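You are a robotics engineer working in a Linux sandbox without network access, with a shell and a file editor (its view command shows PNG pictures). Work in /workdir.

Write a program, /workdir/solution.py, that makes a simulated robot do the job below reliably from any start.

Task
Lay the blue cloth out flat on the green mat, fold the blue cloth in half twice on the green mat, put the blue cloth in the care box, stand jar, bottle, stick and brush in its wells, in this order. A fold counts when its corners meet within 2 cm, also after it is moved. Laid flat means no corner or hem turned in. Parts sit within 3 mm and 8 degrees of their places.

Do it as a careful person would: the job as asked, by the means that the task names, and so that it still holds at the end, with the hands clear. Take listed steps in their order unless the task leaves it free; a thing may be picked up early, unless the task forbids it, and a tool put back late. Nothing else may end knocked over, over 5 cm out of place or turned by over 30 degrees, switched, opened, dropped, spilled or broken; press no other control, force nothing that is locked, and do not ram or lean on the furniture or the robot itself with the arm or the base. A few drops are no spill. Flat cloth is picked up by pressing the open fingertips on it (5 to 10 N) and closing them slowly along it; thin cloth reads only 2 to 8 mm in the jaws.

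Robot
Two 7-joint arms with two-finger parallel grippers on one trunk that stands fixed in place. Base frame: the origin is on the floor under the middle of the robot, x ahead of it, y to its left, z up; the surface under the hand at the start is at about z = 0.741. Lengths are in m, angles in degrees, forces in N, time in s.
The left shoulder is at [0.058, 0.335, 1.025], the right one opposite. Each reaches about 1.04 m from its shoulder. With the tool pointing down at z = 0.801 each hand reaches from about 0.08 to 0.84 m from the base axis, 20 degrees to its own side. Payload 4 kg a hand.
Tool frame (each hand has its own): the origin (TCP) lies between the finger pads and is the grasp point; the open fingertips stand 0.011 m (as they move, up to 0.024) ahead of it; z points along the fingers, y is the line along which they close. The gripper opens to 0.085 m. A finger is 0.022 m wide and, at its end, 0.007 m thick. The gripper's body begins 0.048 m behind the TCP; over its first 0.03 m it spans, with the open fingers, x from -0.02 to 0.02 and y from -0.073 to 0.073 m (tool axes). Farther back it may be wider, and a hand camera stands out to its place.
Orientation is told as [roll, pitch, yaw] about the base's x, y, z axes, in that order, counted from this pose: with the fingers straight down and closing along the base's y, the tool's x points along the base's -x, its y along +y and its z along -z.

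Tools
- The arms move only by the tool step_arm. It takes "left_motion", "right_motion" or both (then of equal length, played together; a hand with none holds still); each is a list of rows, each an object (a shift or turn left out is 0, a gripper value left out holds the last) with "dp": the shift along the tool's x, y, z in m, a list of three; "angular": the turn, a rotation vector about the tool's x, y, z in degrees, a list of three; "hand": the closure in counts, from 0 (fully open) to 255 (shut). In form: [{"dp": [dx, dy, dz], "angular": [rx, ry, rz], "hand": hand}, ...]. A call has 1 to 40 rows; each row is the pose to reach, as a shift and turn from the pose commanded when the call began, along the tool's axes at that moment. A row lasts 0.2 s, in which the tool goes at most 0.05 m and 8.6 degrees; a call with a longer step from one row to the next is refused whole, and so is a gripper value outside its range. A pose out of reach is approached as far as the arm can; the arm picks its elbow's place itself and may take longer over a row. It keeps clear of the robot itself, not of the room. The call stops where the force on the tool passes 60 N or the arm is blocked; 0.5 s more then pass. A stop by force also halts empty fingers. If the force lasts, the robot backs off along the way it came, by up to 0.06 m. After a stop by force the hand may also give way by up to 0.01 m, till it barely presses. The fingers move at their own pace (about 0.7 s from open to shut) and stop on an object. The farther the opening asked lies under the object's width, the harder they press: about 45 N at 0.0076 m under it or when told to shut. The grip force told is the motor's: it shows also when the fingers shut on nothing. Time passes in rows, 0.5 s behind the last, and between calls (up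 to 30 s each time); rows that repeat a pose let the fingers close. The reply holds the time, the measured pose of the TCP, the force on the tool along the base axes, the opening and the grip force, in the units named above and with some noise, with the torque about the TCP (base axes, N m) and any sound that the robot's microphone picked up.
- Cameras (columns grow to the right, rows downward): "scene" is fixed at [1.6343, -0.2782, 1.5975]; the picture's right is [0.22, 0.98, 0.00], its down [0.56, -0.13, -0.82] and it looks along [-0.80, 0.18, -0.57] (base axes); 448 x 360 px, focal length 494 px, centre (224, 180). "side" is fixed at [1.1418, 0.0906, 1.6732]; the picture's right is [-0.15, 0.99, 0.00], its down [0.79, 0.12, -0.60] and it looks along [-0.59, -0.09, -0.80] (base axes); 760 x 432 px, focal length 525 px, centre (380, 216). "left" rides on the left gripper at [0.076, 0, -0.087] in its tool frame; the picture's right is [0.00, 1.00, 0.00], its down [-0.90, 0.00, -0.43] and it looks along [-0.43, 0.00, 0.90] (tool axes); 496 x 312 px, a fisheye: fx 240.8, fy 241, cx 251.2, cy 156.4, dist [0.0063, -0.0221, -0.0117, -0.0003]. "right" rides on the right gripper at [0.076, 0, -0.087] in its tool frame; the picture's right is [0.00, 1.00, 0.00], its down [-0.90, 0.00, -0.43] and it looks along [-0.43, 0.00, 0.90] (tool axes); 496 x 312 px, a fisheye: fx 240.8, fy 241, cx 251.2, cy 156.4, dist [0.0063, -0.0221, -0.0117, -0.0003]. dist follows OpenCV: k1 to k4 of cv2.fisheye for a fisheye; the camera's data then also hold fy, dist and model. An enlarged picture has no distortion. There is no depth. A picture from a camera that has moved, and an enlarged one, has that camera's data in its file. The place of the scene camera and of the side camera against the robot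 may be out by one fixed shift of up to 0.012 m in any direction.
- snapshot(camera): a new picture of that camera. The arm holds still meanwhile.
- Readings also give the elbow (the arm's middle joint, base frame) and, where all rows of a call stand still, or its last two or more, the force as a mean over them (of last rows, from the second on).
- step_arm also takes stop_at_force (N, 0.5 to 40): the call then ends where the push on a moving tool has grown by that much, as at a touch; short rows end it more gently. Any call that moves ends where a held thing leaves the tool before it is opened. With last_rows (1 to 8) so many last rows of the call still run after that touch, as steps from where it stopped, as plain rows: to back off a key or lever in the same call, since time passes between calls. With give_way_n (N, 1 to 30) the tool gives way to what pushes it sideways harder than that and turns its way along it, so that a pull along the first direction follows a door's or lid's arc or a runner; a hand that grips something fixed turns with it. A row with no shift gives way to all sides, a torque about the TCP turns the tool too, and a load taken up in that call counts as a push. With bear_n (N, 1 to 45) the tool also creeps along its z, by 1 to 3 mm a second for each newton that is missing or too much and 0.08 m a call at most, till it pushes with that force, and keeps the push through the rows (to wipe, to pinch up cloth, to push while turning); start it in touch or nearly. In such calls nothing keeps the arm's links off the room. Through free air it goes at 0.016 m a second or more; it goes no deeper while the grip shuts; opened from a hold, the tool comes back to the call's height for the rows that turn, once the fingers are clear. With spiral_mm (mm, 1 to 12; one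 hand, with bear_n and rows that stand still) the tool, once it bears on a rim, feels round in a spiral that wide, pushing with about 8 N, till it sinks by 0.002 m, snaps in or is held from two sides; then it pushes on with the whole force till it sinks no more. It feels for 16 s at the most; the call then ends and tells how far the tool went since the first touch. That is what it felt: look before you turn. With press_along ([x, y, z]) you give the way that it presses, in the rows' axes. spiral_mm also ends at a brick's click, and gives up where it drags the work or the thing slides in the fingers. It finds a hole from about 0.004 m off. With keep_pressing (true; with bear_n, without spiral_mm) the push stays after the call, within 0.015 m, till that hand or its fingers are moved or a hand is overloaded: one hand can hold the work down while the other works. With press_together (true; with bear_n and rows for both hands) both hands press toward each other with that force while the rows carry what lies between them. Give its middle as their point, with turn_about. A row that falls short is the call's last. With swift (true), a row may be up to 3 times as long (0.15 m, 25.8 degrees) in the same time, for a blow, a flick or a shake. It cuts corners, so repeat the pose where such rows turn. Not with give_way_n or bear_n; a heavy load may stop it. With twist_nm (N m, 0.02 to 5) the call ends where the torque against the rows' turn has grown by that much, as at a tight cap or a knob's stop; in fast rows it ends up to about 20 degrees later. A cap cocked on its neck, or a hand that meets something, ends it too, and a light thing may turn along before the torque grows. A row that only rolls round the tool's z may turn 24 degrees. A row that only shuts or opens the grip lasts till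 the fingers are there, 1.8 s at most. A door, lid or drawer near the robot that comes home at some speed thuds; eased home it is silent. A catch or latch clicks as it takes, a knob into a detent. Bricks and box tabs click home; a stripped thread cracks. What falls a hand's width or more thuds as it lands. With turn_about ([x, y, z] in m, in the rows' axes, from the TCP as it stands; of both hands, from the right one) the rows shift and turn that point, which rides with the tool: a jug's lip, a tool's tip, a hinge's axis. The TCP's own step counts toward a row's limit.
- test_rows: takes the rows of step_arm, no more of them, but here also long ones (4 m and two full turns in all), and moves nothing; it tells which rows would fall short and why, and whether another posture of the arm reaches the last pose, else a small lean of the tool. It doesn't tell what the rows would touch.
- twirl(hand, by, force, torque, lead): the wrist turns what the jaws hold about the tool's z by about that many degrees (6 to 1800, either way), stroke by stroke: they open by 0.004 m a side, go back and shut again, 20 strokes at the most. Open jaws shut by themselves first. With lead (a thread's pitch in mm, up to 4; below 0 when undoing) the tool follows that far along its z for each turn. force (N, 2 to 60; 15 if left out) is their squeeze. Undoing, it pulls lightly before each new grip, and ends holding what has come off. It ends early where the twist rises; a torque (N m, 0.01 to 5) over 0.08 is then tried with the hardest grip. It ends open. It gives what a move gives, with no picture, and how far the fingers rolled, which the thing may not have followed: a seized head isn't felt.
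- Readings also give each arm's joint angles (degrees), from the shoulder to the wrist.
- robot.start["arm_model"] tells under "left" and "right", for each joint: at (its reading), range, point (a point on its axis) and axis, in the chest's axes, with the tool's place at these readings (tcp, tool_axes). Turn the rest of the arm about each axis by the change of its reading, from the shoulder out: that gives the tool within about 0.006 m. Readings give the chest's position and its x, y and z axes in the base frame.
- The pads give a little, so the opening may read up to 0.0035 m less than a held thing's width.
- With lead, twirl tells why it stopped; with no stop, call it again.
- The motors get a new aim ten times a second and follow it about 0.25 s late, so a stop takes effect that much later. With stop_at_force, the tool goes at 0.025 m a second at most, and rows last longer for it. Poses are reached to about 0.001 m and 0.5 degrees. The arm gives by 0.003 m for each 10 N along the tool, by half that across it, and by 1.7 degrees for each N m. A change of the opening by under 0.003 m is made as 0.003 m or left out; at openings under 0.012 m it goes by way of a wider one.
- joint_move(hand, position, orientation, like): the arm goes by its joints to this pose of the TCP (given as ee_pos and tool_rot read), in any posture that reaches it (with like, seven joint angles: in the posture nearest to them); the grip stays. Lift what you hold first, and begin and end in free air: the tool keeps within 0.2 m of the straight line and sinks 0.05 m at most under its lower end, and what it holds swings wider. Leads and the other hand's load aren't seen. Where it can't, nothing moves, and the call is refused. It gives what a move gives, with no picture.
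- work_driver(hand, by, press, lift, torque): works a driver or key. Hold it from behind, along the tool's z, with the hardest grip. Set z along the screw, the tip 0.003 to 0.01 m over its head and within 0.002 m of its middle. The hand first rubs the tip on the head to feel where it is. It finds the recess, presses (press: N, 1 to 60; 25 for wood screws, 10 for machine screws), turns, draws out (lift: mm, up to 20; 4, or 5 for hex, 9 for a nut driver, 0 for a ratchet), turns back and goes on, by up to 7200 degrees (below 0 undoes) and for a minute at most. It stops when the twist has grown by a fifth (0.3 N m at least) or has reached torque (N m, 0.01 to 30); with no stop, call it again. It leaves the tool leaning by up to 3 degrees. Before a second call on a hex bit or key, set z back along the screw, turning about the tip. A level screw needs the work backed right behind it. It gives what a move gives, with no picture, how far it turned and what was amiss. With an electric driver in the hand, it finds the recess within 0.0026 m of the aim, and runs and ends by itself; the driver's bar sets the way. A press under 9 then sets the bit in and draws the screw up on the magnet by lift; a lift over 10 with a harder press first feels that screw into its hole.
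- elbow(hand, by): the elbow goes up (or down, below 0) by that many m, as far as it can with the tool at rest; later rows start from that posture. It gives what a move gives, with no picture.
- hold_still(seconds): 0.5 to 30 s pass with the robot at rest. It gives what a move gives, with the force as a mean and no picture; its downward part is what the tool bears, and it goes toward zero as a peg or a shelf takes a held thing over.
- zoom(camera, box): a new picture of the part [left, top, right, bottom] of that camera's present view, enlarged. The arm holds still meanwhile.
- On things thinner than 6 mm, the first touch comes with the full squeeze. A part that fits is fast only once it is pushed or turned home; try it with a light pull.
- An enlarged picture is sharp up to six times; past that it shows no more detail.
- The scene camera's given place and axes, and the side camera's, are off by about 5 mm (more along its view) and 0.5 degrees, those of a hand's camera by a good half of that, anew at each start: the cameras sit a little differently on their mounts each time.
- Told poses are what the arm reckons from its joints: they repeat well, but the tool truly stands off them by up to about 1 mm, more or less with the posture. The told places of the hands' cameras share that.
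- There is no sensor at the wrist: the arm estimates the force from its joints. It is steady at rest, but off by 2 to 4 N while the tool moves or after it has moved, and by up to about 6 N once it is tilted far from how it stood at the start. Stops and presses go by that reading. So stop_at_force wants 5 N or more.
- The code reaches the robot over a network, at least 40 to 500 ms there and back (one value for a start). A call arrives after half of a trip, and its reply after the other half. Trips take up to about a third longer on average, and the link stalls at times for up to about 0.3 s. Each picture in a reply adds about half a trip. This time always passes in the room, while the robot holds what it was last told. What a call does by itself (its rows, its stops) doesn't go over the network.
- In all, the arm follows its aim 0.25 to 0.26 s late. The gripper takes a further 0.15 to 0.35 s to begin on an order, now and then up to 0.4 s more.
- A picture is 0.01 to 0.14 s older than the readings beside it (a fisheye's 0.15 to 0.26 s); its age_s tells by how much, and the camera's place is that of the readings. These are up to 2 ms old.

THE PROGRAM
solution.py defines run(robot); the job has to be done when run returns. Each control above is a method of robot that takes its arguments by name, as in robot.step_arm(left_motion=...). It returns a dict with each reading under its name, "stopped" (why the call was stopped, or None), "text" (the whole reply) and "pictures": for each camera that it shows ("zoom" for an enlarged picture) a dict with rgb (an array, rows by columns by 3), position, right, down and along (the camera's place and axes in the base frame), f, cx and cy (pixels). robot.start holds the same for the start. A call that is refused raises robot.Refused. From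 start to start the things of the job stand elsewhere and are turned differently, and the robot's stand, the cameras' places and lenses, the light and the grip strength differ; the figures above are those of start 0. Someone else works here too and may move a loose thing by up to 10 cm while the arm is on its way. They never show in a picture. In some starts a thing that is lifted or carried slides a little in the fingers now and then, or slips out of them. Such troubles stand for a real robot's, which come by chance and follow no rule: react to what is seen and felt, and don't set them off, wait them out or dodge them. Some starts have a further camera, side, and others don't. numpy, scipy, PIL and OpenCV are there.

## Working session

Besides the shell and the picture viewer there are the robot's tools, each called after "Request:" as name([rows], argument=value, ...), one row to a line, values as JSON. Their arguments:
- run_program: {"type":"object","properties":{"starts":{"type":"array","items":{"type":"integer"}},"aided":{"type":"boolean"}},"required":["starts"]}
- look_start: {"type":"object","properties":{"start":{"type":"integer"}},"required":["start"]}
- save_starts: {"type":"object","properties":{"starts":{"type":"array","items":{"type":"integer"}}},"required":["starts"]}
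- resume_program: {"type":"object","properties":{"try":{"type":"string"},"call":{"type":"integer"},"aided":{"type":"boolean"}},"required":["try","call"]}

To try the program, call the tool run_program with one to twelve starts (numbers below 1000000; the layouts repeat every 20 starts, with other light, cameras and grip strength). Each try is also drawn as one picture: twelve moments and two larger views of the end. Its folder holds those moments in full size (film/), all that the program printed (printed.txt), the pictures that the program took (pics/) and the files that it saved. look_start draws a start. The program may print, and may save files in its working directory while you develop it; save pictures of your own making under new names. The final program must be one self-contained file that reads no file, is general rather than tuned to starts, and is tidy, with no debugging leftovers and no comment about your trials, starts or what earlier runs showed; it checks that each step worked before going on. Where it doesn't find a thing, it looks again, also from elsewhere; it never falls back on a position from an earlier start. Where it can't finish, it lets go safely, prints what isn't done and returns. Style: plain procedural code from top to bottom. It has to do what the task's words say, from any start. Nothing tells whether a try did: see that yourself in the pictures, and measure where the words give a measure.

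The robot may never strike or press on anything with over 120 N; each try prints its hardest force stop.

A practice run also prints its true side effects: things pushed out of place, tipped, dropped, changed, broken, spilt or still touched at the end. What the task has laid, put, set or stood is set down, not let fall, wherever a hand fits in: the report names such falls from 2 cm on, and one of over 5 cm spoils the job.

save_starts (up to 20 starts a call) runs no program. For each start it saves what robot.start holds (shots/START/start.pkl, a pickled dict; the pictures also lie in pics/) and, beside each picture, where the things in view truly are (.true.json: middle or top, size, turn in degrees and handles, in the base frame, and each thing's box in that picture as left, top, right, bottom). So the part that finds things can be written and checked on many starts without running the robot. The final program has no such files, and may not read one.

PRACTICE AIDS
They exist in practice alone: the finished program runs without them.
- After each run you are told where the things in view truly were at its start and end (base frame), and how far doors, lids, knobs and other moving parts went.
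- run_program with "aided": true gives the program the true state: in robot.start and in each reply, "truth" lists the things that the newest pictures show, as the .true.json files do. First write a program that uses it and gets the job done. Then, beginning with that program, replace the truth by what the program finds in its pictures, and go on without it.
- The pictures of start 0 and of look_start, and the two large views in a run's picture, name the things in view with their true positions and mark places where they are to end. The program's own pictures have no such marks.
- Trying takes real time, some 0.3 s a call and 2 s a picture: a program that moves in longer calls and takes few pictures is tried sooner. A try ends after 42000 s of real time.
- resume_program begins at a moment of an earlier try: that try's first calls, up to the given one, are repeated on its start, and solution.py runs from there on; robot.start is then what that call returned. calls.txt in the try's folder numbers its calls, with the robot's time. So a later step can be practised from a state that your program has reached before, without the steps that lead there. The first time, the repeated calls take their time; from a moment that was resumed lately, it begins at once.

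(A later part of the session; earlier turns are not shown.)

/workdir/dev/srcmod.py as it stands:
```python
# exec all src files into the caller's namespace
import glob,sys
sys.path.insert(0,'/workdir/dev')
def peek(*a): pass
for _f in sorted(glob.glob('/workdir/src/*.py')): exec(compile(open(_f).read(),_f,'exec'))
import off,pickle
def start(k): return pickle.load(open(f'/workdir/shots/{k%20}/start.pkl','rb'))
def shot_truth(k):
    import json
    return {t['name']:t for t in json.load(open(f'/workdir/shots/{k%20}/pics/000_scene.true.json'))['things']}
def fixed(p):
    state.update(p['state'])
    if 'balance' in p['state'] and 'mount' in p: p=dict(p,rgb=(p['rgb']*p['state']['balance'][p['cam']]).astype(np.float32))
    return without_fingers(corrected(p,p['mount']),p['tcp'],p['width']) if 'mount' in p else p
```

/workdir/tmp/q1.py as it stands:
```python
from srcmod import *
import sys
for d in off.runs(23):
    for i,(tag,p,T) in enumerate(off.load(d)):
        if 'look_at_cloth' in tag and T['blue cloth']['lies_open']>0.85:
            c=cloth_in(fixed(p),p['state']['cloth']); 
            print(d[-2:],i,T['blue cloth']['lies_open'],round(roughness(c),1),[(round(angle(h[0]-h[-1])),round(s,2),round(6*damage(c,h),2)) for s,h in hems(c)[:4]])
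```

```bash
cd /workdir && sed -i '1i import sys; sys.path.insert(0,"/workdir/dev")' tmp/q1.py && python3 tmp/q1.py | cut -c1-150
```

```text
t0 11 0.93 2.8 [(92, np.float64(1.87), np.float64(0.57)), (-84, np.float64(1.72), np.float64(0.3)), (-173, np.float64(1.71), np.float64(0.24)), (7, np
t0 13 0.99 0.6 [(90, np.float64(1.84), np.float64(0.06)), (0, np.float64(1.75), np.float64(0.05)), (-91, np.float64(1.67), np.float64(0.1)), (-179, np
t1 12 0.95 1.4 [(-180, np.float64(1.74), np.float64(0.2)), (-89, np.float64(1.59), np.float64(0.24)), (1, np.float64(1.43), np.float64(0.25)), (89, np
t1 14 0.91 2.5 [(-88, np.float64(1.75), np.float64(0.37)), (-179, np.float64(1.64), np.float64(0.31)), (85, np.float64(1.57), np.float64(0.49)), (2, n
t2 12 0.88 3.7 [(-170, np.float64(1.64), np.float64(0.31)), (-81, np.float64(1.59), np.float64(0.48)), (9, np.float64(1.21), np.float64(0.87)), (90, n
t2 14 0.92 1.4 [(-1, np.float64(1.72), np.float64(0.39)), (89, np.float64(1.66), np.float64(0.25)), (-179, np.float64(1.65), np.float64(0.16)), (-88, 
t2 16 0.94 2.0 [(-177, np.float64(1.82), np.float64(0.45)), (96, np.float64(1.57), np.float64(0.5)), (-87, np.float64(1.54), np.float64(0.23)), (2, np
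t3 9 0.93 4.2 [(175, np.float64(1.82), np.float64(0.12)), (82, np.float64(1.77), np.float64(0.12)), (-16, np.float64(1.19), np.float64(0.4)), (-13, np
t3 11 0.96 2.6 [(-3, np.float64(1.78), np.float64(0.1)), (89, np.float64(1.72), np.float64(0.15)), (-100, np.float64(1.47), np.float64(0.24)), (177, n
t3 13 0.91 2.6 [(98, np.float64(1.68), np.float64(0.53)), (0, np.float64(1.67), np.float64(0.26)), (-89, np.float64(1.62), np.float64(0.37)), (180, np
t3 15 0.92 2.0 [(-96, np.float64(1.72), np.float64(0.31)), (174, np.float64(1.69), np.float64(0.44)), (-7, np.float64(1.62), np.float64(0.24)), (90, n
t4 10 0.98 0.8 [(1, np.float64(1.81), np.float64(0.1)), (-90, np.float64(1.75), np.float64(0.12)), (-179, np.float64(1.71), np.float64(0.1)), (91, np.
t7 10 0.99 0.6 [(90, np.float64(1.81), np.float64(0.08)), (180, np.float64(1.7), np.float64(0.04)), (-90, np.float64(1.64), np.float64(0.08)), (-2, np
t9 12 1.0 1.1 [(91, np.float64(1.84), np.float64(0.05)), (-1, np.float64(1.73), np.float64(0.08)), (-178, np.float64(1.58), np.float64(0.1)), (-91, np
10 9 0.86 2.6 [(88, np.float64(1.85), np.float64(0.45)), (-8, np.float64(1.56), np.float64(0.57)), (-178, np.float64(1.16), np.float64(0.57)), (-10, n
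10 11 0.98 0.7 [(90, np.float64(1.73), np.float64(0.09)), (-2, np.float64(1.64), np.float64(0.17)), (180, np.float64(1.57), np.float64(0.08)), (-89, n
12 12 0.92 1.4 [(-179, np.float64(1.82), np.float64(0.24)), (91, np.float64(1.79), np.float64(0.18)), (-4, np.float64(1.77), np.float64(0.51)), (-86, 
12 13 0.92 1.4 [(91, np.float64(1.82), np.float64(0.2)), (-179, np.float64(1.8), np.float64(0.24)), (-4, np.float64(1.8), np.float64(0.5)), (-86, np.f
12 14 0.88 1.7 [(-180, np.float64(1.82), np.float64(0.3)), (-87, np.float64(1.46), np.float64(0.43)), (92, np.float64(1.39), np.float64(0.44)), (2, np
12 16 0.94 1.8 [(180, np.float64(1.85), np.float64(0.3)), (-3, np.float64(1.77), np.float64(0.46)), (-86, np.float64(1.72), np.float64(0.49)), (89, np
15 11 0.93 2.7 [(-180, np.float64(1.62), np.float64(0.19)), (-86, np.float64(1.48), np.float64(0.25)), (10, np.float64(1.41), np.float64(0.49)), (90, 
15 13 0.98 0.9 [(0, np.float64(1.91), np.float64(0.09)), (90, np.float64(1.87), np.float64(0.09)), (-178, np.float64(1.78), np.float64(0.17)), (-89, n
17 11 0.96 1.9 [(-90, np.float64(1.84), np.float64(0.09)), (179, np.float64(1.84), np.float64(0.09)), (0, np.float64(1.78), np.float64(0.08)), (90, np
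17 12 0.96 1.9 [(179, np.float64(1.81), np.float64(0.1)), (-89, np.float64(1.75), np.float64(0.11)), (0, np.float64(1.73), np.float64(0.1)), (90, np.f
17 13 0.96 2.0 [(179, np.float64(1.75), np.float64(0.09)), (-89, np.float64(1.71), np.float64(0.1)), (0, np.float64(1.69), np.float64(0.09)), (91, np.
18 10 1.0 0.5 [(-91, np.float64(1.82), np.float64(0.05)), (-1, np.float64(1.8), np.float64(0.06)), (-180, np.float64(1.78), np.float64(0.05)), (90, np
```

```bash
cd /workdir; ls; ls src dev; wc -l src/*.py; cat dev/u7.py; cat dev/mk.sh
```

```text
__pycache__
dev
pics
runs
shots
solution.py
src
start0
tmp
dev:
e1.py
e10.py
e11.py
e12.py
e13.py
e14.py
e2.py
e3.py
e4.py
e5.py
e6.py
e7.py
e8.py
e9.py
fake.py
lib.py
mk.sh
mkres.py
off.py
plans.py
s1.py
saved.py
show.py
srcmod.py
u1.py
u2.py
u3.py
u4.py
u5.py
u6.py
u7.py
wrap.py
x1.py
x2.py

src:
a_base.py
b_survey.py
c_outline.py
d_handle.py
e_spread.py
f_fold.py
g_discs.py
h_box.py
i_things.py
  357 src/a_base.py
   93 src/b_survey.py
  122 src/c_outline.py
  169 src/d_handle.py
  135 src/e_spread.py
  109 src/f_fold.py
  162 src/g_discs.py
   81 src/h_box.py
  249 src/i_things.py
 1477 total
def guarded(f,*a):
    try: return f(*a)
    except Exception as e:
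        import traceback; print(f.__name__,state['now']['time'],traceback.format_exc()[-250:] if not isinstance(e,Trouble) else e); return None
def cloth_part(out):
    state['cloth']=cloth_in(state['robot'].start['pictures']['scene'],state['mat'],0.6)['middle']
    c=spread_cloth(); out.append((state['now']['time'],cloth_truth()))
    ok=fold_once(c); let_go(); c=look_at_cloth(None,0.21); peek('cloth',c); out.append((ok,cloth_truth()))
    if not ok: return
    ok=fold_twice(c); let_go(); c=look_at_cloth(None,0.15); peek('cloth',c); out.append((ok,cloth_truth())); peek('quarter',above(state['cloth']),0.13)
    if not ok: return
    survey_box()
    ok=stow_cloth(c); let_go(); c=look_at_cloth(None,0.16); peek('cloth',c); out.append((ok,cloth_truth()))
    return ok
def run(robot):
    begin(Logged(robot)); k=which(); DEV.update(passes=7,back=(0.029,0.034)[k%2],drag=0.05,offset=0.0,inset=0.018,overlap=-0.003,lean=0); out=[]
    survey_mat()
    ok=guarded(cloth_part,out); print(out, DEV['wall'])
#!/bin/bash
# dev/mk.sh devfile : practice build
cd /workdir; cat src/*.py dev/wrap.py $1 > solution.py; python3 -m py_compile solution.py && wc -l solution.py; date
```

Request:
run_program(starts=[0,1,2,3,5,6,8,10,11,12,14,17], aided=true)

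```text
start 0: the program ran to its end; ended at 319 s after 125 calls; force stops 0; side effects: none; picture: runs/027_start0/film.png
truly, at the start (base frame, m): blue cloth middle [0.78, 0.292, 0.759], its own corners [[0.661, 0.288, 0.741], [0.763, 0.268, 0.741], [0.91, 0.366, 0.741], [0.758, 0.218, 0.741]], 27% lying open; green mat top [0.61, 0.0, 0.741], turned -90.0 degrees; care box top [0.615, -0.345, 0.746], turned -90.0 degrees; polish jar middle [0.505, 0.228, 0.764], turned 25.0 degrees; dip bottle middle [0.521, 0.35, 0.777], turned 100.0 degrees; rouge stick middle [0.405, 0.465, 0.769], turned -119.0 degrees; dusting brush middle [0.518, 0.285, 0.777], turned -69.0 degrees; walnut care box middle [0.58, -0.345, 0.755], turned -90.0 degrees
truly, at the end (base frame, m): blue cloth middle [0.567, -0.024, 0.747], its own corners [[0.707, -0.189, 0.745], [0.442, -0.155, 0.742], [0.417, 0.125, 0.744], [0.716, 0.115, 0.742]], 81% lying open; green mat top [0.61, 0.0, 0.741], turned -90.0 degrees; care box top [0.615, -0.345, 0.746], turned -90.0 degrees; polish jar middle [0.505, 0.228, 0.764], turned 25.0 degrees; dip bottle middle [0.521, 0.35, 0.777], turned 100.0 degrees; rouge stick middle [0.405, 0.465, 0.769], turned -119.0 degrees; dusting brush middle [0.518, 0.285, 0.777], turned -69.0 degrees; walnut care box middle [0.58, -0.345, 0.755], turned -90.0 degrees
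  ! 191.6 lay_flat/swing None ['row 4 (row 4: the arm would meet the other arm; short by 0.014 m and 7.0 degrees)']
  ! 205.7 lay/carry stopped in row 11 (left hand): the arm was blocked (hand on the other  
  ! 212.4 stroke_out/carry None ['row 18 (row 18: the arm would meet the other arm; short by 0.01 m and 1.0 degrees)']
  ! 223.7 spread_cloth/look_at_cloth stopped in row 6 (right hand): the arm was blocked; the commanded pose 
cloth_part 318.5 the cloth could not be laid flat
[] (0.224, 56.9)

start 1: the program ran to its end; ended at 247 s after 126 calls; force stops 0; side effects: none; picture: runs/027_start1/film.png
truly, at the start (base frame, m): blue cloth middle [0.753, 0.34, 0.758], its own corners [[0.637, 0.357, 0.741], [0.737, 0.341, 0.741], [0.877, 0.406, 0.741], [0.726, 0.272, 0.741]], 26% lying open; green mat top [0.61, 0.05, 0.741], turned -90.0 degrees; care box top [0.615, -0.295, 0.746], turned -90.0 degrees; polish jar middle [0.519, 0.359, 0.763], turned 53.0 degrees; dip bottle middle [0.66, 0.492, 0.777], turned -113.0 degrees; rouge stick middle [0.456, 0.497, 0.769], turned 116.0 degrees; dusting brush middle [0.512, 0.42, 0.777], turned 12.0 degrees; walnut care box middle [0.58, -0.295, 0.755], turned -90.0 degrees
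truly, at the end (base frame, m): blue cloth middle [0.532, 0.061, 0.747], its own corners [[0.623, 0.235, 0.742], [0.708, -0.042, 0.743], [0.426, -0.119, 0.751], [0.434, 0.19, 0.744]], 74% lying open; green mat top [0.61, 0.05, 0.741], turned -90.0 degrees; care box top [0.615, -0.295, 0.746], turned -90.0 degrees; polish jar middle [0.519, 0.359, 0.763], turned 53.0 degrees; dip bottle middle [0.66, 0.492, 0.777], turned -113.0 degrees; rouge stick middle [0.456, 0.497, 0.769], turned 116.0 degrees; dusting brush middle [0.512, 0.42, 0.777], turned 12.0 degrees; walnut care box middle [0.58, -0.295, 0.755], turned -90.0 degrees
cloth_part 246.9 the cloth could not be laid flat
[] (0.147, 236.2)

start 2: the program ran to its end; ended at 257 s after 122 calls; force stops 0; side effects: none; picture: runs/027_start2/film.png
truly, at the start (base frame, m): blue cloth middle [0.689, 0.198, 0.759], its own corners [[0.575, 0.231, 0.741], [0.663, 0.201, 0.74], [0.843, 0.229, 0.741], [0.653, 0.122, 0.741]], 28% lying open; green mat top [0.56, -0.1, 0.741], turned -90.0 degrees; care box top [0.565, -0.445, 0.746], turned -90.0 degrees; polish jar middle [0.515, 0.188, 0.763], turned 91.0 degrees; dip bottle middle [0.401, 0.339, 0.777], turned 24.0 degrees; rouge stick middle [0.5, 0.245, 0.769], turned 130.0 degrees; dusting brush middle [0.446, 0.227, 0.777], turned -143.0 degrees
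truly, at the end (base frame, m): blue cloth middle [0.575, -0.445, 0.752], its own corners [[0.661, -0.518, 0.748], [0.639, -0.516, 0.749], [0.63, -0.522, 0.747], [0.641, -0.518, 0.747]], 25% lying open; green mat top [0.56, -0.1, 0.741], turned -90.0 degrees; care box top [0.565, -0.445, 0.746], turned -90.0 degrees; polish jar middle [0.515, 0.188, 0.763], turned 91.0 degrees; dip bottle middle [0.401, 0.339, 0.777], turned 24.0 degrees; rouge stick middle [0.5, 0.245, 0.769], turned 130.0 degrees; dusting brush middle [0.446, 0.227, 0.777], turned -143.0 degrees; walnut care box middle [0.53, -0.445, 0.755], turned -90.0 degrees
[(136.8, (0.99, [312, 444, 318, 303, 437, 313])), (True, (0.52, [13, 320, 319, 307, 306, 4])), (True, (0.27, [16, 17, 2, 27, 16, 16])), (True, (0.25, [22, 31, 20, 11, 3, 12]))] (0.201, 223.9)

start 3: the program ran to its end; ended at 386 s after 159 calls; force stops 0; side effects: none; picture: runs/027_start3/film.png
truly, at the start (base frame, m): blue cloth middle [0.662, 0.196, 0.76], its own corners [[0.535, 0.237, 0.743], [0.641, 0.211, 0.741], [0.783, 0.225, 0.741], [0.626, 0.105, 0.742]], 28% lying open; green mat top [0.56, -0.05, 0.741], turned -90.0 degrees; care box top [0.565, -0.395, 0.746], turned -90.0 degrees; polish jar middle [0.419, 0.383, 0.763], turned 174.0 degrees; dip bottle middle [0.533, 0.378, 0.777], turned 17.0 degrees; rouge stick middle [0.445, 0.229, 0.769], turned 25.0 degrees; dusting brush middle [0.377, 0.237, 0.777], turned -53.0 degrees; walnut care box middle [0.53, -0.395, 0.755], turned -90.0 degrees
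truly, at the end (base frame, m): blue cloth middle [0.581, -0.401, 0.756], its own corners [[0.669, -0.473, 0.772], [0.637, -0.469, 0.76], [0.612, -0.424, 0.747], [0.643, -0.485, 0.747]], 25% lying open; green mat top [0.56, -0.05, 0.741], turned -90.0 degrees; care box top [0.565, -0.395, 0.746], turned -90.0 degrees; polish jar middle [0.419, 0.383, 0.763], turned 174.0 degrees; dip bottle middle [0.533, 0.378, 0.777], turned 17.0 degrees; rouge stick middle [0.445, 0.229, 0.769], turned 25.0 degrees; dusting brush middle [0.377, 0.237, 0.777], turned -53.0 degrees; walnut care box middle [0.53, -0.395, 0.755], turned -90.0 degrees
[(245.0, (0.95, [293, 443, 316, 313, 420, 298])), (True, (0.53, [23, 336, 318, 313, 296, 37])), (True, (0.25, [19, 15, 28, 6, 23, 24])), (True, (0.25, [34, 79, 38, 53, 21, 68]))] (0.207, 335.6)

start 5: the program ran to its end; ended at 315 s after 128 calls; force stops 0; side effects: none; picture: runs/027_start5/film.png
truly, at the start (base frame, m): blue cloth middle [0.675, 0.167, 0.761], its own corners [[0.562, 0.206, 0.741], [0.654, 0.179, 0.74], [0.805, 0.167, 0.741], [0.638, 0.085, 0.742]], 28% lying open; green mat top [0.51, -0.1, 0.741], turned -90.0 degrees; care box top [0.515, -0.445, 0.746], turned -90.0 degrees; polish jar middle [0.404, 0.166, 0.763], turned -88.0 degrees; dip bottle middle [0.346, 0.23, 0.777], turned 8.0 degrees; rouge stick middle [0.535, 0.307, 0.769], turned 68.0 degrees; dusting brush middle [0.335, 0.286, 0.777], turned -109.0 degrees; walnut care box middle [0.48, -0.445, 0.755], turned -90.0 degrees
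truly, at the end (base frame, m): blue cloth middle [0.536, -0.087, 0.743], its own corners [[0.69, -0.249, 0.742], [0.384, -0.237, 0.742], [0.385, 0.078, 0.743], [0.69, 0.063, 0.742]], 98% lying open; green mat top [0.51, -0.1, 0.741], turned -90.0 degrees; care box top [0.515, -0.445, 0.746], turned -90.0 degrees; polish jar middle [0.404, 0.166, 0.763], turned -88.0 degrees; dip bottle middle [0.346, 0.23, 0.777], turned 8.0 degrees; rouge stick middle [0.535, 0.307, 0.769], turned 68.0 degrees; dusting brush middle [0.335, 0.286, 0.777], turned -109.0 degrees; walnut care box middle [0.48, -0.445, 0.755], turned -90.0 degrees
  ! 132.9 draw_out/look_at_cloth None ['row 10 (row 10: the arm would meet the other arm; short by 0.006 m and 1.0 degrees)']
cloth_part 315.1 the cloth could not be laid flat
[] (0.27, 2.4)

start 6: the program ran to its end; ended at 502 s after 186 calls; force stops 0; side effects: none; picture: runs/027_start6/film.png
truly, at the start (base frame, m): blue cloth middle [0.674, 0.183, 0.755], its own corners [[0.549, 0.17, 0.743], [0.65, 0.178, 0.741], [0.818, 0.254, 0.741], [0.642, 0.12, 0.741]], 27% lying open; green mat top [0.56, -0.1, 0.741], turned -90.0 degrees; care box top [0.565, -0.445, 0.746], turned -90.0 degrees; polish jar middle [0.378, 0.197, 0.763], turned -167.0 degrees; dip bottle middle [0.388, 0.259, 0.777], turned -66.0 degrees; rouge stick middle [0.548, 0.151, 0.769], turned 75.0 degrees; dusting brush middle [0.593, 0.341, 0.777], turned 109.0 degrees; walnut care box middle [0.53, -0.445, 0.755], turned -90.0 degrees
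truly, at the end (base frame, m): blue cloth middle [0.605, -0.424, 0.761], its own corners [[0.626, -0.544, 0.748], [0.603, -0.508, 0.746], [0.596, -0.324, 0.741], [0.747, -0.41, 0.741]], 35% lying open; green mat top [0.56, -0.1, 0.741], turned -90.0 degrees; care box top [0.565, -0.445, 0.746], turned -90.0 degrees; polish jar middle [0.378, 0.197, 0.763], turned -167.0 degrees; dip bottle middle [0.388, 0.259, 0.777], turned -66.0 degrees; rouge stick middle [0.548, 0.151, 0.769], turned 75.0 degrees; dusting brush middle [0.593, 0.341, 0.777], turned 109.0 degrees; walnut care box middle [0.53, -0.445, 0.755], turned -90.0 degrees
[(354.7, (0.98, [301, 440, 311, 315, 437, 313])), (True, (0.52, [302, 311, 11, 10, 307, 316])), (True, (0.28, [20, 128, 143, 129, 151, 61])), (True, (0.35, [43, 222, 181, 184, 174, 174]))] (0.232, 459.9)

start 8: the program ran to its end; ended at 317 s after 139 calls; force stops 0; side effects: none; picture: runs/027_start8/film.png
truly, at the start (base frame, m): blue cloth middle [0.659, 0.123, 0.759], its own corners [[0.548, 0.148, 0.741], [0.644, 0.109, 0.741], [0.791, 0.177, 0.741], [0.623, 0.043, 0.742]], 29% lying open; green mat top [0.51, -0.15, 0.741], turned -90.0 degrees; care box top [0.515, -0.495, 0.746], turned -90.0 degrees; polish jar middle [0.332, 0.242, 0.763], turned 135.0 degrees; dip bottle middle [0.407, 0.249, 0.777], turned -65.0 degrees; rouge stick middle [0.376, 0.109, 0.769], turned 44.0 degrees; dusting brush middle [0.351, 0.154, 0.777], turned -10.0 degrees; walnut care box middle [0.48, -0.495, 0.755], turned -90.0 degrees
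truly, at the end (base frame, m): blue cloth middle [0.444, -0.157, 0.756], its own corners [[0.539, -0.161, 0.748], [0.459, -0.159, 0.766], [0.455, -0.138, 0.742], [0.418, 0.01, 0.742]], 30% lying open; green mat top [0.51, -0.15, 0.741], turned -90.0 degrees; care box top [0.515, -0.495, 0.746], turned -90.0 degrees; polish jar middle [0.332, 0.242, 0.763], turned 135.0 degrees; dip bottle middle [0.407, 0.249, 0.777], turned -65.0 degrees; rouge stick middle [0.376, 0.109, 0.769], turned 44.0 degrees; dusting brush middle [0.351, 0.154, 0.777], turned -10.0 degrees; walnut care box middle [0.48, -0.495, 0.755], turned -90.0 degrees
  ! 298.4 fold_twice/carry stopped in row 5 (left hand): the held thing left the tool; the comman 
[(232.1, (0.94, [300, 434, 303, 297, 425, 314])), (True, (0.52, [303, 312, 24, 35, 310, 316])), (False, (0.3, [82, 87, 210, 32, 176, 153]))] (0.274, 185.3)

start 10: the program ran to its end; ended at 339 s after 125 calls; force stops 0; side effects: none; picture: runs/027_start10/film.png
truly, at the start (base frame, m): blue cloth middle [0.833, 0.165, 0.76], its own corners [[0.727, 0.224, 0.741], [0.81, 0.17, 0.741], [0.972, 0.124, 0.741], [0.776, 0.123, 0.741]], 28% lying open; green mat top [0.71, -0.1, 0.741], turned -90.0 degrees; care box top [0.715, -0.445, 0.746], turned -90.0 degrees; polish jar middle [0.667, 0.325, 0.763], turned 136.0 degrees; dip bottle middle [0.539, 0.364, 0.777], turned -157.0 degrees; rouge stick middle [0.6, 0.279, 0.769], turned -126.0 degrees; dusting brush middle [0.598, 0.155, 0.777], turned 33.0 degrees; walnut care box middle [0.68, -0.445, 0.755], turned -90.0 degrees
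truly, at the end (base frame, m): blue cloth middle [0.677, -0.057, 0.743], its own corners [[0.816, 0.11, 0.742], [0.823, -0.185, 0.742], [0.533, -0.224, 0.742], [0.533, 0.093, 0.743]], 94% lying open; green mat top [0.71, -0.1, 0.741], turned -90.0 degrees; care box top [0.715, -0.445, 0.746], turned -90.0 degrees; polish jar middle [0.667, 0.325, 0.763], turned 136.0 degrees; dip bottle middle [0.539, 0.364, 0.777], turned -157.0 degrees; rouge stick middle [0.6, 0.279, 0.769], turned -126.0 degrees; dusting brush middle [0.598, 0.155, 0.777], turned 33.0 degrees; walnut care box middle [0.68, -0.445, 0.755], turned -90.0 degrees
cloth_part 339.2 the cloth could not be laid flat
[] (0.251, 298.4)

start 11: the program ran to its end; ended at 332 s after 149 calls; force stops 0; side effects: none; picture: runs/027_start11/film.png
truly, at the start (base frame, m): blue cloth middle [0.699, 0.183, 0.76], its own corners [[0.586, 0.22, 0.741], [0.677, 0.184, 0.741], [0.845, 0.2, 0.741], [0.656, 0.139, 0.743]], 25% lying open; green mat top [0.56, -0.05, 0.741], turned -90.0 degrees; care box top [0.565, -0.395, 0.746], turned -90.0 degrees; polish jar middle [0.408, 0.33, 0.763], turned 129.0 degrees; dip bottle middle [0.427, 0.212, 0.777], turned 164.0 degrees; rouge stick middle [0.569, 0.233, 0.769], turned -92.0 degrees; dusting brush middle [0.404, 0.267, 0.777], turned 176.0 degrees; walnut care box middle [0.53, -0.395, 0.755], turned -90.0 degrees
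truly, at the end (base frame, m): blue cloth middle [0.577, -0.085, 0.746], its own corners [[0.65, 0.061, 0.742], [0.65, 0.037, 0.744], [0.647, -0.219, 0.745], [0.662, -0.219, 0.742]], 46% lying open; green mat top [0.56, -0.05, 0.741], turned -90.0 degrees; care box top [0.565, -0.395, 0.746], turned -90.0 degrees; polish jar middle [0.408, 0.33, 0.763], turned 129.0 degrees; dip bottle middle [0.427, 0.212, 0.777], turned 164.0 degrees; rouge stick middle [0.569, 0.233, 0.769], turned -92.0 degrees; dusting brush middle [0.404, 0.267, 0.777], turned 176.0 degrees; walnut care box middle [0.53, -0.395, 0.755], turned -90.0 degrees
  ! 251.4 let_go/lift stopped in row 4 (right hand): the held thing left the tool; the comma 
  ! 299.3 bare_hem/lift stopped in row 4 (right hand): the held thing left the tool; the comma 
  ! 322.4 pinch/lift stopped in row 2 (left hand): the held thing left the tool; the comman 
[(255.8, (1.0, [317, 441, 318, 308, 444, 308])), (True, (0.53, [14, 323, 318, 312, 306, 18])), (False, (0.46, [24, 280, 280, 256, 256, 15]))] (0.229, 307.4)

start 12: the program ran to its end; ended at 317 s after 139 calls; force stops 0; side effects: none; picture: runs/027_start12/film.png
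truly, at the start (base frame, m): blue cloth middle [0.713, 0.323, 0.759], its own corners [[0.598, 0.373, 0.741], [0.691, 0.337, 0.74], [0.861, 0.322, 0.741], [0.672, 0.295, 0.741]], 27% lying open; green mat top [0.61, 0.0, 0.741], turned -90.0 degrees; care box top [0.615, -0.345, 0.746], turned -90.0 degrees; polish jar middle [0.488, 0.265, 0.763], turned -58.0 degrees; dip bottle middle [0.478, 0.441, 0.777], turned 162.0 degrees; rouge stick middle [0.429, 0.347, 0.769], turned -129.0 degrees; dusting brush middle [0.505, 0.332, 0.777], turned -176.0 degrees; walnut care box middle [0.58, -0.345, 0.755], turned -90.0 degrees
truly, at the end (base frame, m): blue cloth middle [0.626, -0.345, 0.754], its own corners [[0.715, -0.417, 0.751], [0.685, -0.417, 0.754], [0.673, -0.428, 0.748], [0.689, -0.413, 0.747]], 24% lying open; green mat top [0.61, 0.0, 0.741], turned -90.0 degrees; care box top [0.615, -0.345, 0.746], turned -90.0 degrees; polish jar middle [0.488, 0.265, 0.763], turned -58.0 degrees; dip bottle middle [0.478, 0.441, 0.777], turned 162.0 degrees; rouge stick middle [0.429, 0.347, 0.769], turned -129.0 degrees; dusting brush middle [0.505, 0.332, 0.777], turned -176.0 degrees; walnut care box middle [0.58, -0.345, 0.755], turned -90.0 degrees
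  ! 225.7 bare_hem/lift stopped in row 3 (right hand): the held thing left the tool; the comma 
[(179.8, (0.99, [311, 446, 318, 304, 436, 315])), (True, (0.51, [16, 320, 319, 307, 306, 5])), (True, (0.26, [22, 11, 8, 13, 21, 11])), (True, (0.24, [30, 44, 27, 17, 9, 22]))] (0.157, 269.9)

start 14: the program ran to its end; ended at 331 s after 129 calls; force stops 0; side effects: none; picture: runs/027_start14/film.png
truly, at the start (base frame, m): blue cloth middle [0.784, 0.129, 0.759], its own corners [[0.684, 0.187, 0.741], [0.757, 0.134, 0.741], [0.944, 0.111, 0.741], [0.74, 0.118, 0.755]], 24% lying open; green mat top [0.66, -0.1, 0.741], turned -90.0 degrees; care box top [0.665, -0.445, 0.746], turned -90.0 degrees; polish jar middle [0.49, 0.242, 0.763], turned -56.0 degrees; dip bottle middle [0.589, 0.166, 0.777], turned 71.0 degrees; rouge stick middle [0.728, 0.282, 0.769], turned 176.0 degrees; dusting brush middle [0.498, 0.157, 0.777], turned 17.0 degrees; walnut care box middle [0.63, -0.445, 0.755], turned -90.0 degrees
truly, at the end (base frame, m): blue cloth middle [0.627, -0.092, 0.743], its own corners [[0.469, 0.061, 0.742], [0.48, -0.249, 0.742], [0.782, -0.247, 0.742], [0.767, 0.045, 0.756]], 98% lying open; green mat top [0.66, -0.1, 0.741], turned -90.0 degrees; care box top [0.665, -0.445, 0.746], turned -90.0 degrees; polish jar middle [0.49, 0.242, 0.763], turned -56.0 degrees; dip bottle middle [0.589, 0.166, 0.777], turned 71.0 degrees; rouge stick middle [0.728, 0.282, 0.769], turned 176.0 degrees; dusting brush middle [0.498, 0.157, 0.777], turned 17.0 degrees; walnut care box middle [0.63, -0.445, 0.755], turned -90.0 degrees
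  ! 192.3 pinch/lift stopped in row 2 (right hand): the held thing left the tool; the comma 
cloth_part 330.5 the cloth could not be laid flat
[] (0.273, 319.9)

start 17: the program ran to its end; ended at 347 s after 140 calls; force stops 0; side effects: none; picture: runs/027_start17/film.png
truly, at the start (base frame, m): blue cloth middle [0.613, 0.265, 0.759], its own corners [[0.501, 0.291, 0.741], [0.598, 0.26, 0.741], [0.76, 0.239, 0.741], [0.581, 0.205, 0.742]], 25% lying open; green mat top [0.51, 0.0, 0.741], turned -90.0 degrees; care box top [0.515, -0.345, 0.746], turned -90.0 degrees; polish jar middle [0.437, 0.299, 0.763], turned 124.0 degrees; dip bottle middle [0.368, 0.442, 0.777], turned 24.0 degrees; rouge stick middle [0.33, 0.316, 0.769], turned -4.0 degrees; dusting brush middle [0.459, 0.394, 0.777], turned 49.0 degrees; walnut care box middle [0.48, -0.345, 0.755], turned -90.0 degrees
truly, at the end (base frame, m): blue cloth middle [0.592, 0.017, 0.747], its own corners [[0.641, 0.085, 0.744], [0.64, -0.142, 0.753], [0.424, -0.072, 0.76], [0.543, 0.163, 0.742]], 73% lying open; green mat top [0.51, 0.0, 0.741], turned -90.0 degrees; care box top [0.515, -0.345, 0.746], turned -90.0 degrees; polish jar middle [0.437, 0.299, 0.763], turned 124.0 degrees; dip bottle middle [0.368, 0.442, 0.777], turned 24.0 degrees; rouge stick middle [0.33, 0.316, 0.769], turned -4.0 degrees; dusting brush middle [0.459, 0.394, 0.777], turned 49.0 degrees; walnut care box middle [0.48, -0.345, 0.755], turned -90.0 degrees
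  ! 247.8 pinch/lift stopped in row 2 (right hand): the held thing left the tool; the comma 
cloth_part 347.4 the cloth could not be laid flat
[] (0.158, 129.7)
```

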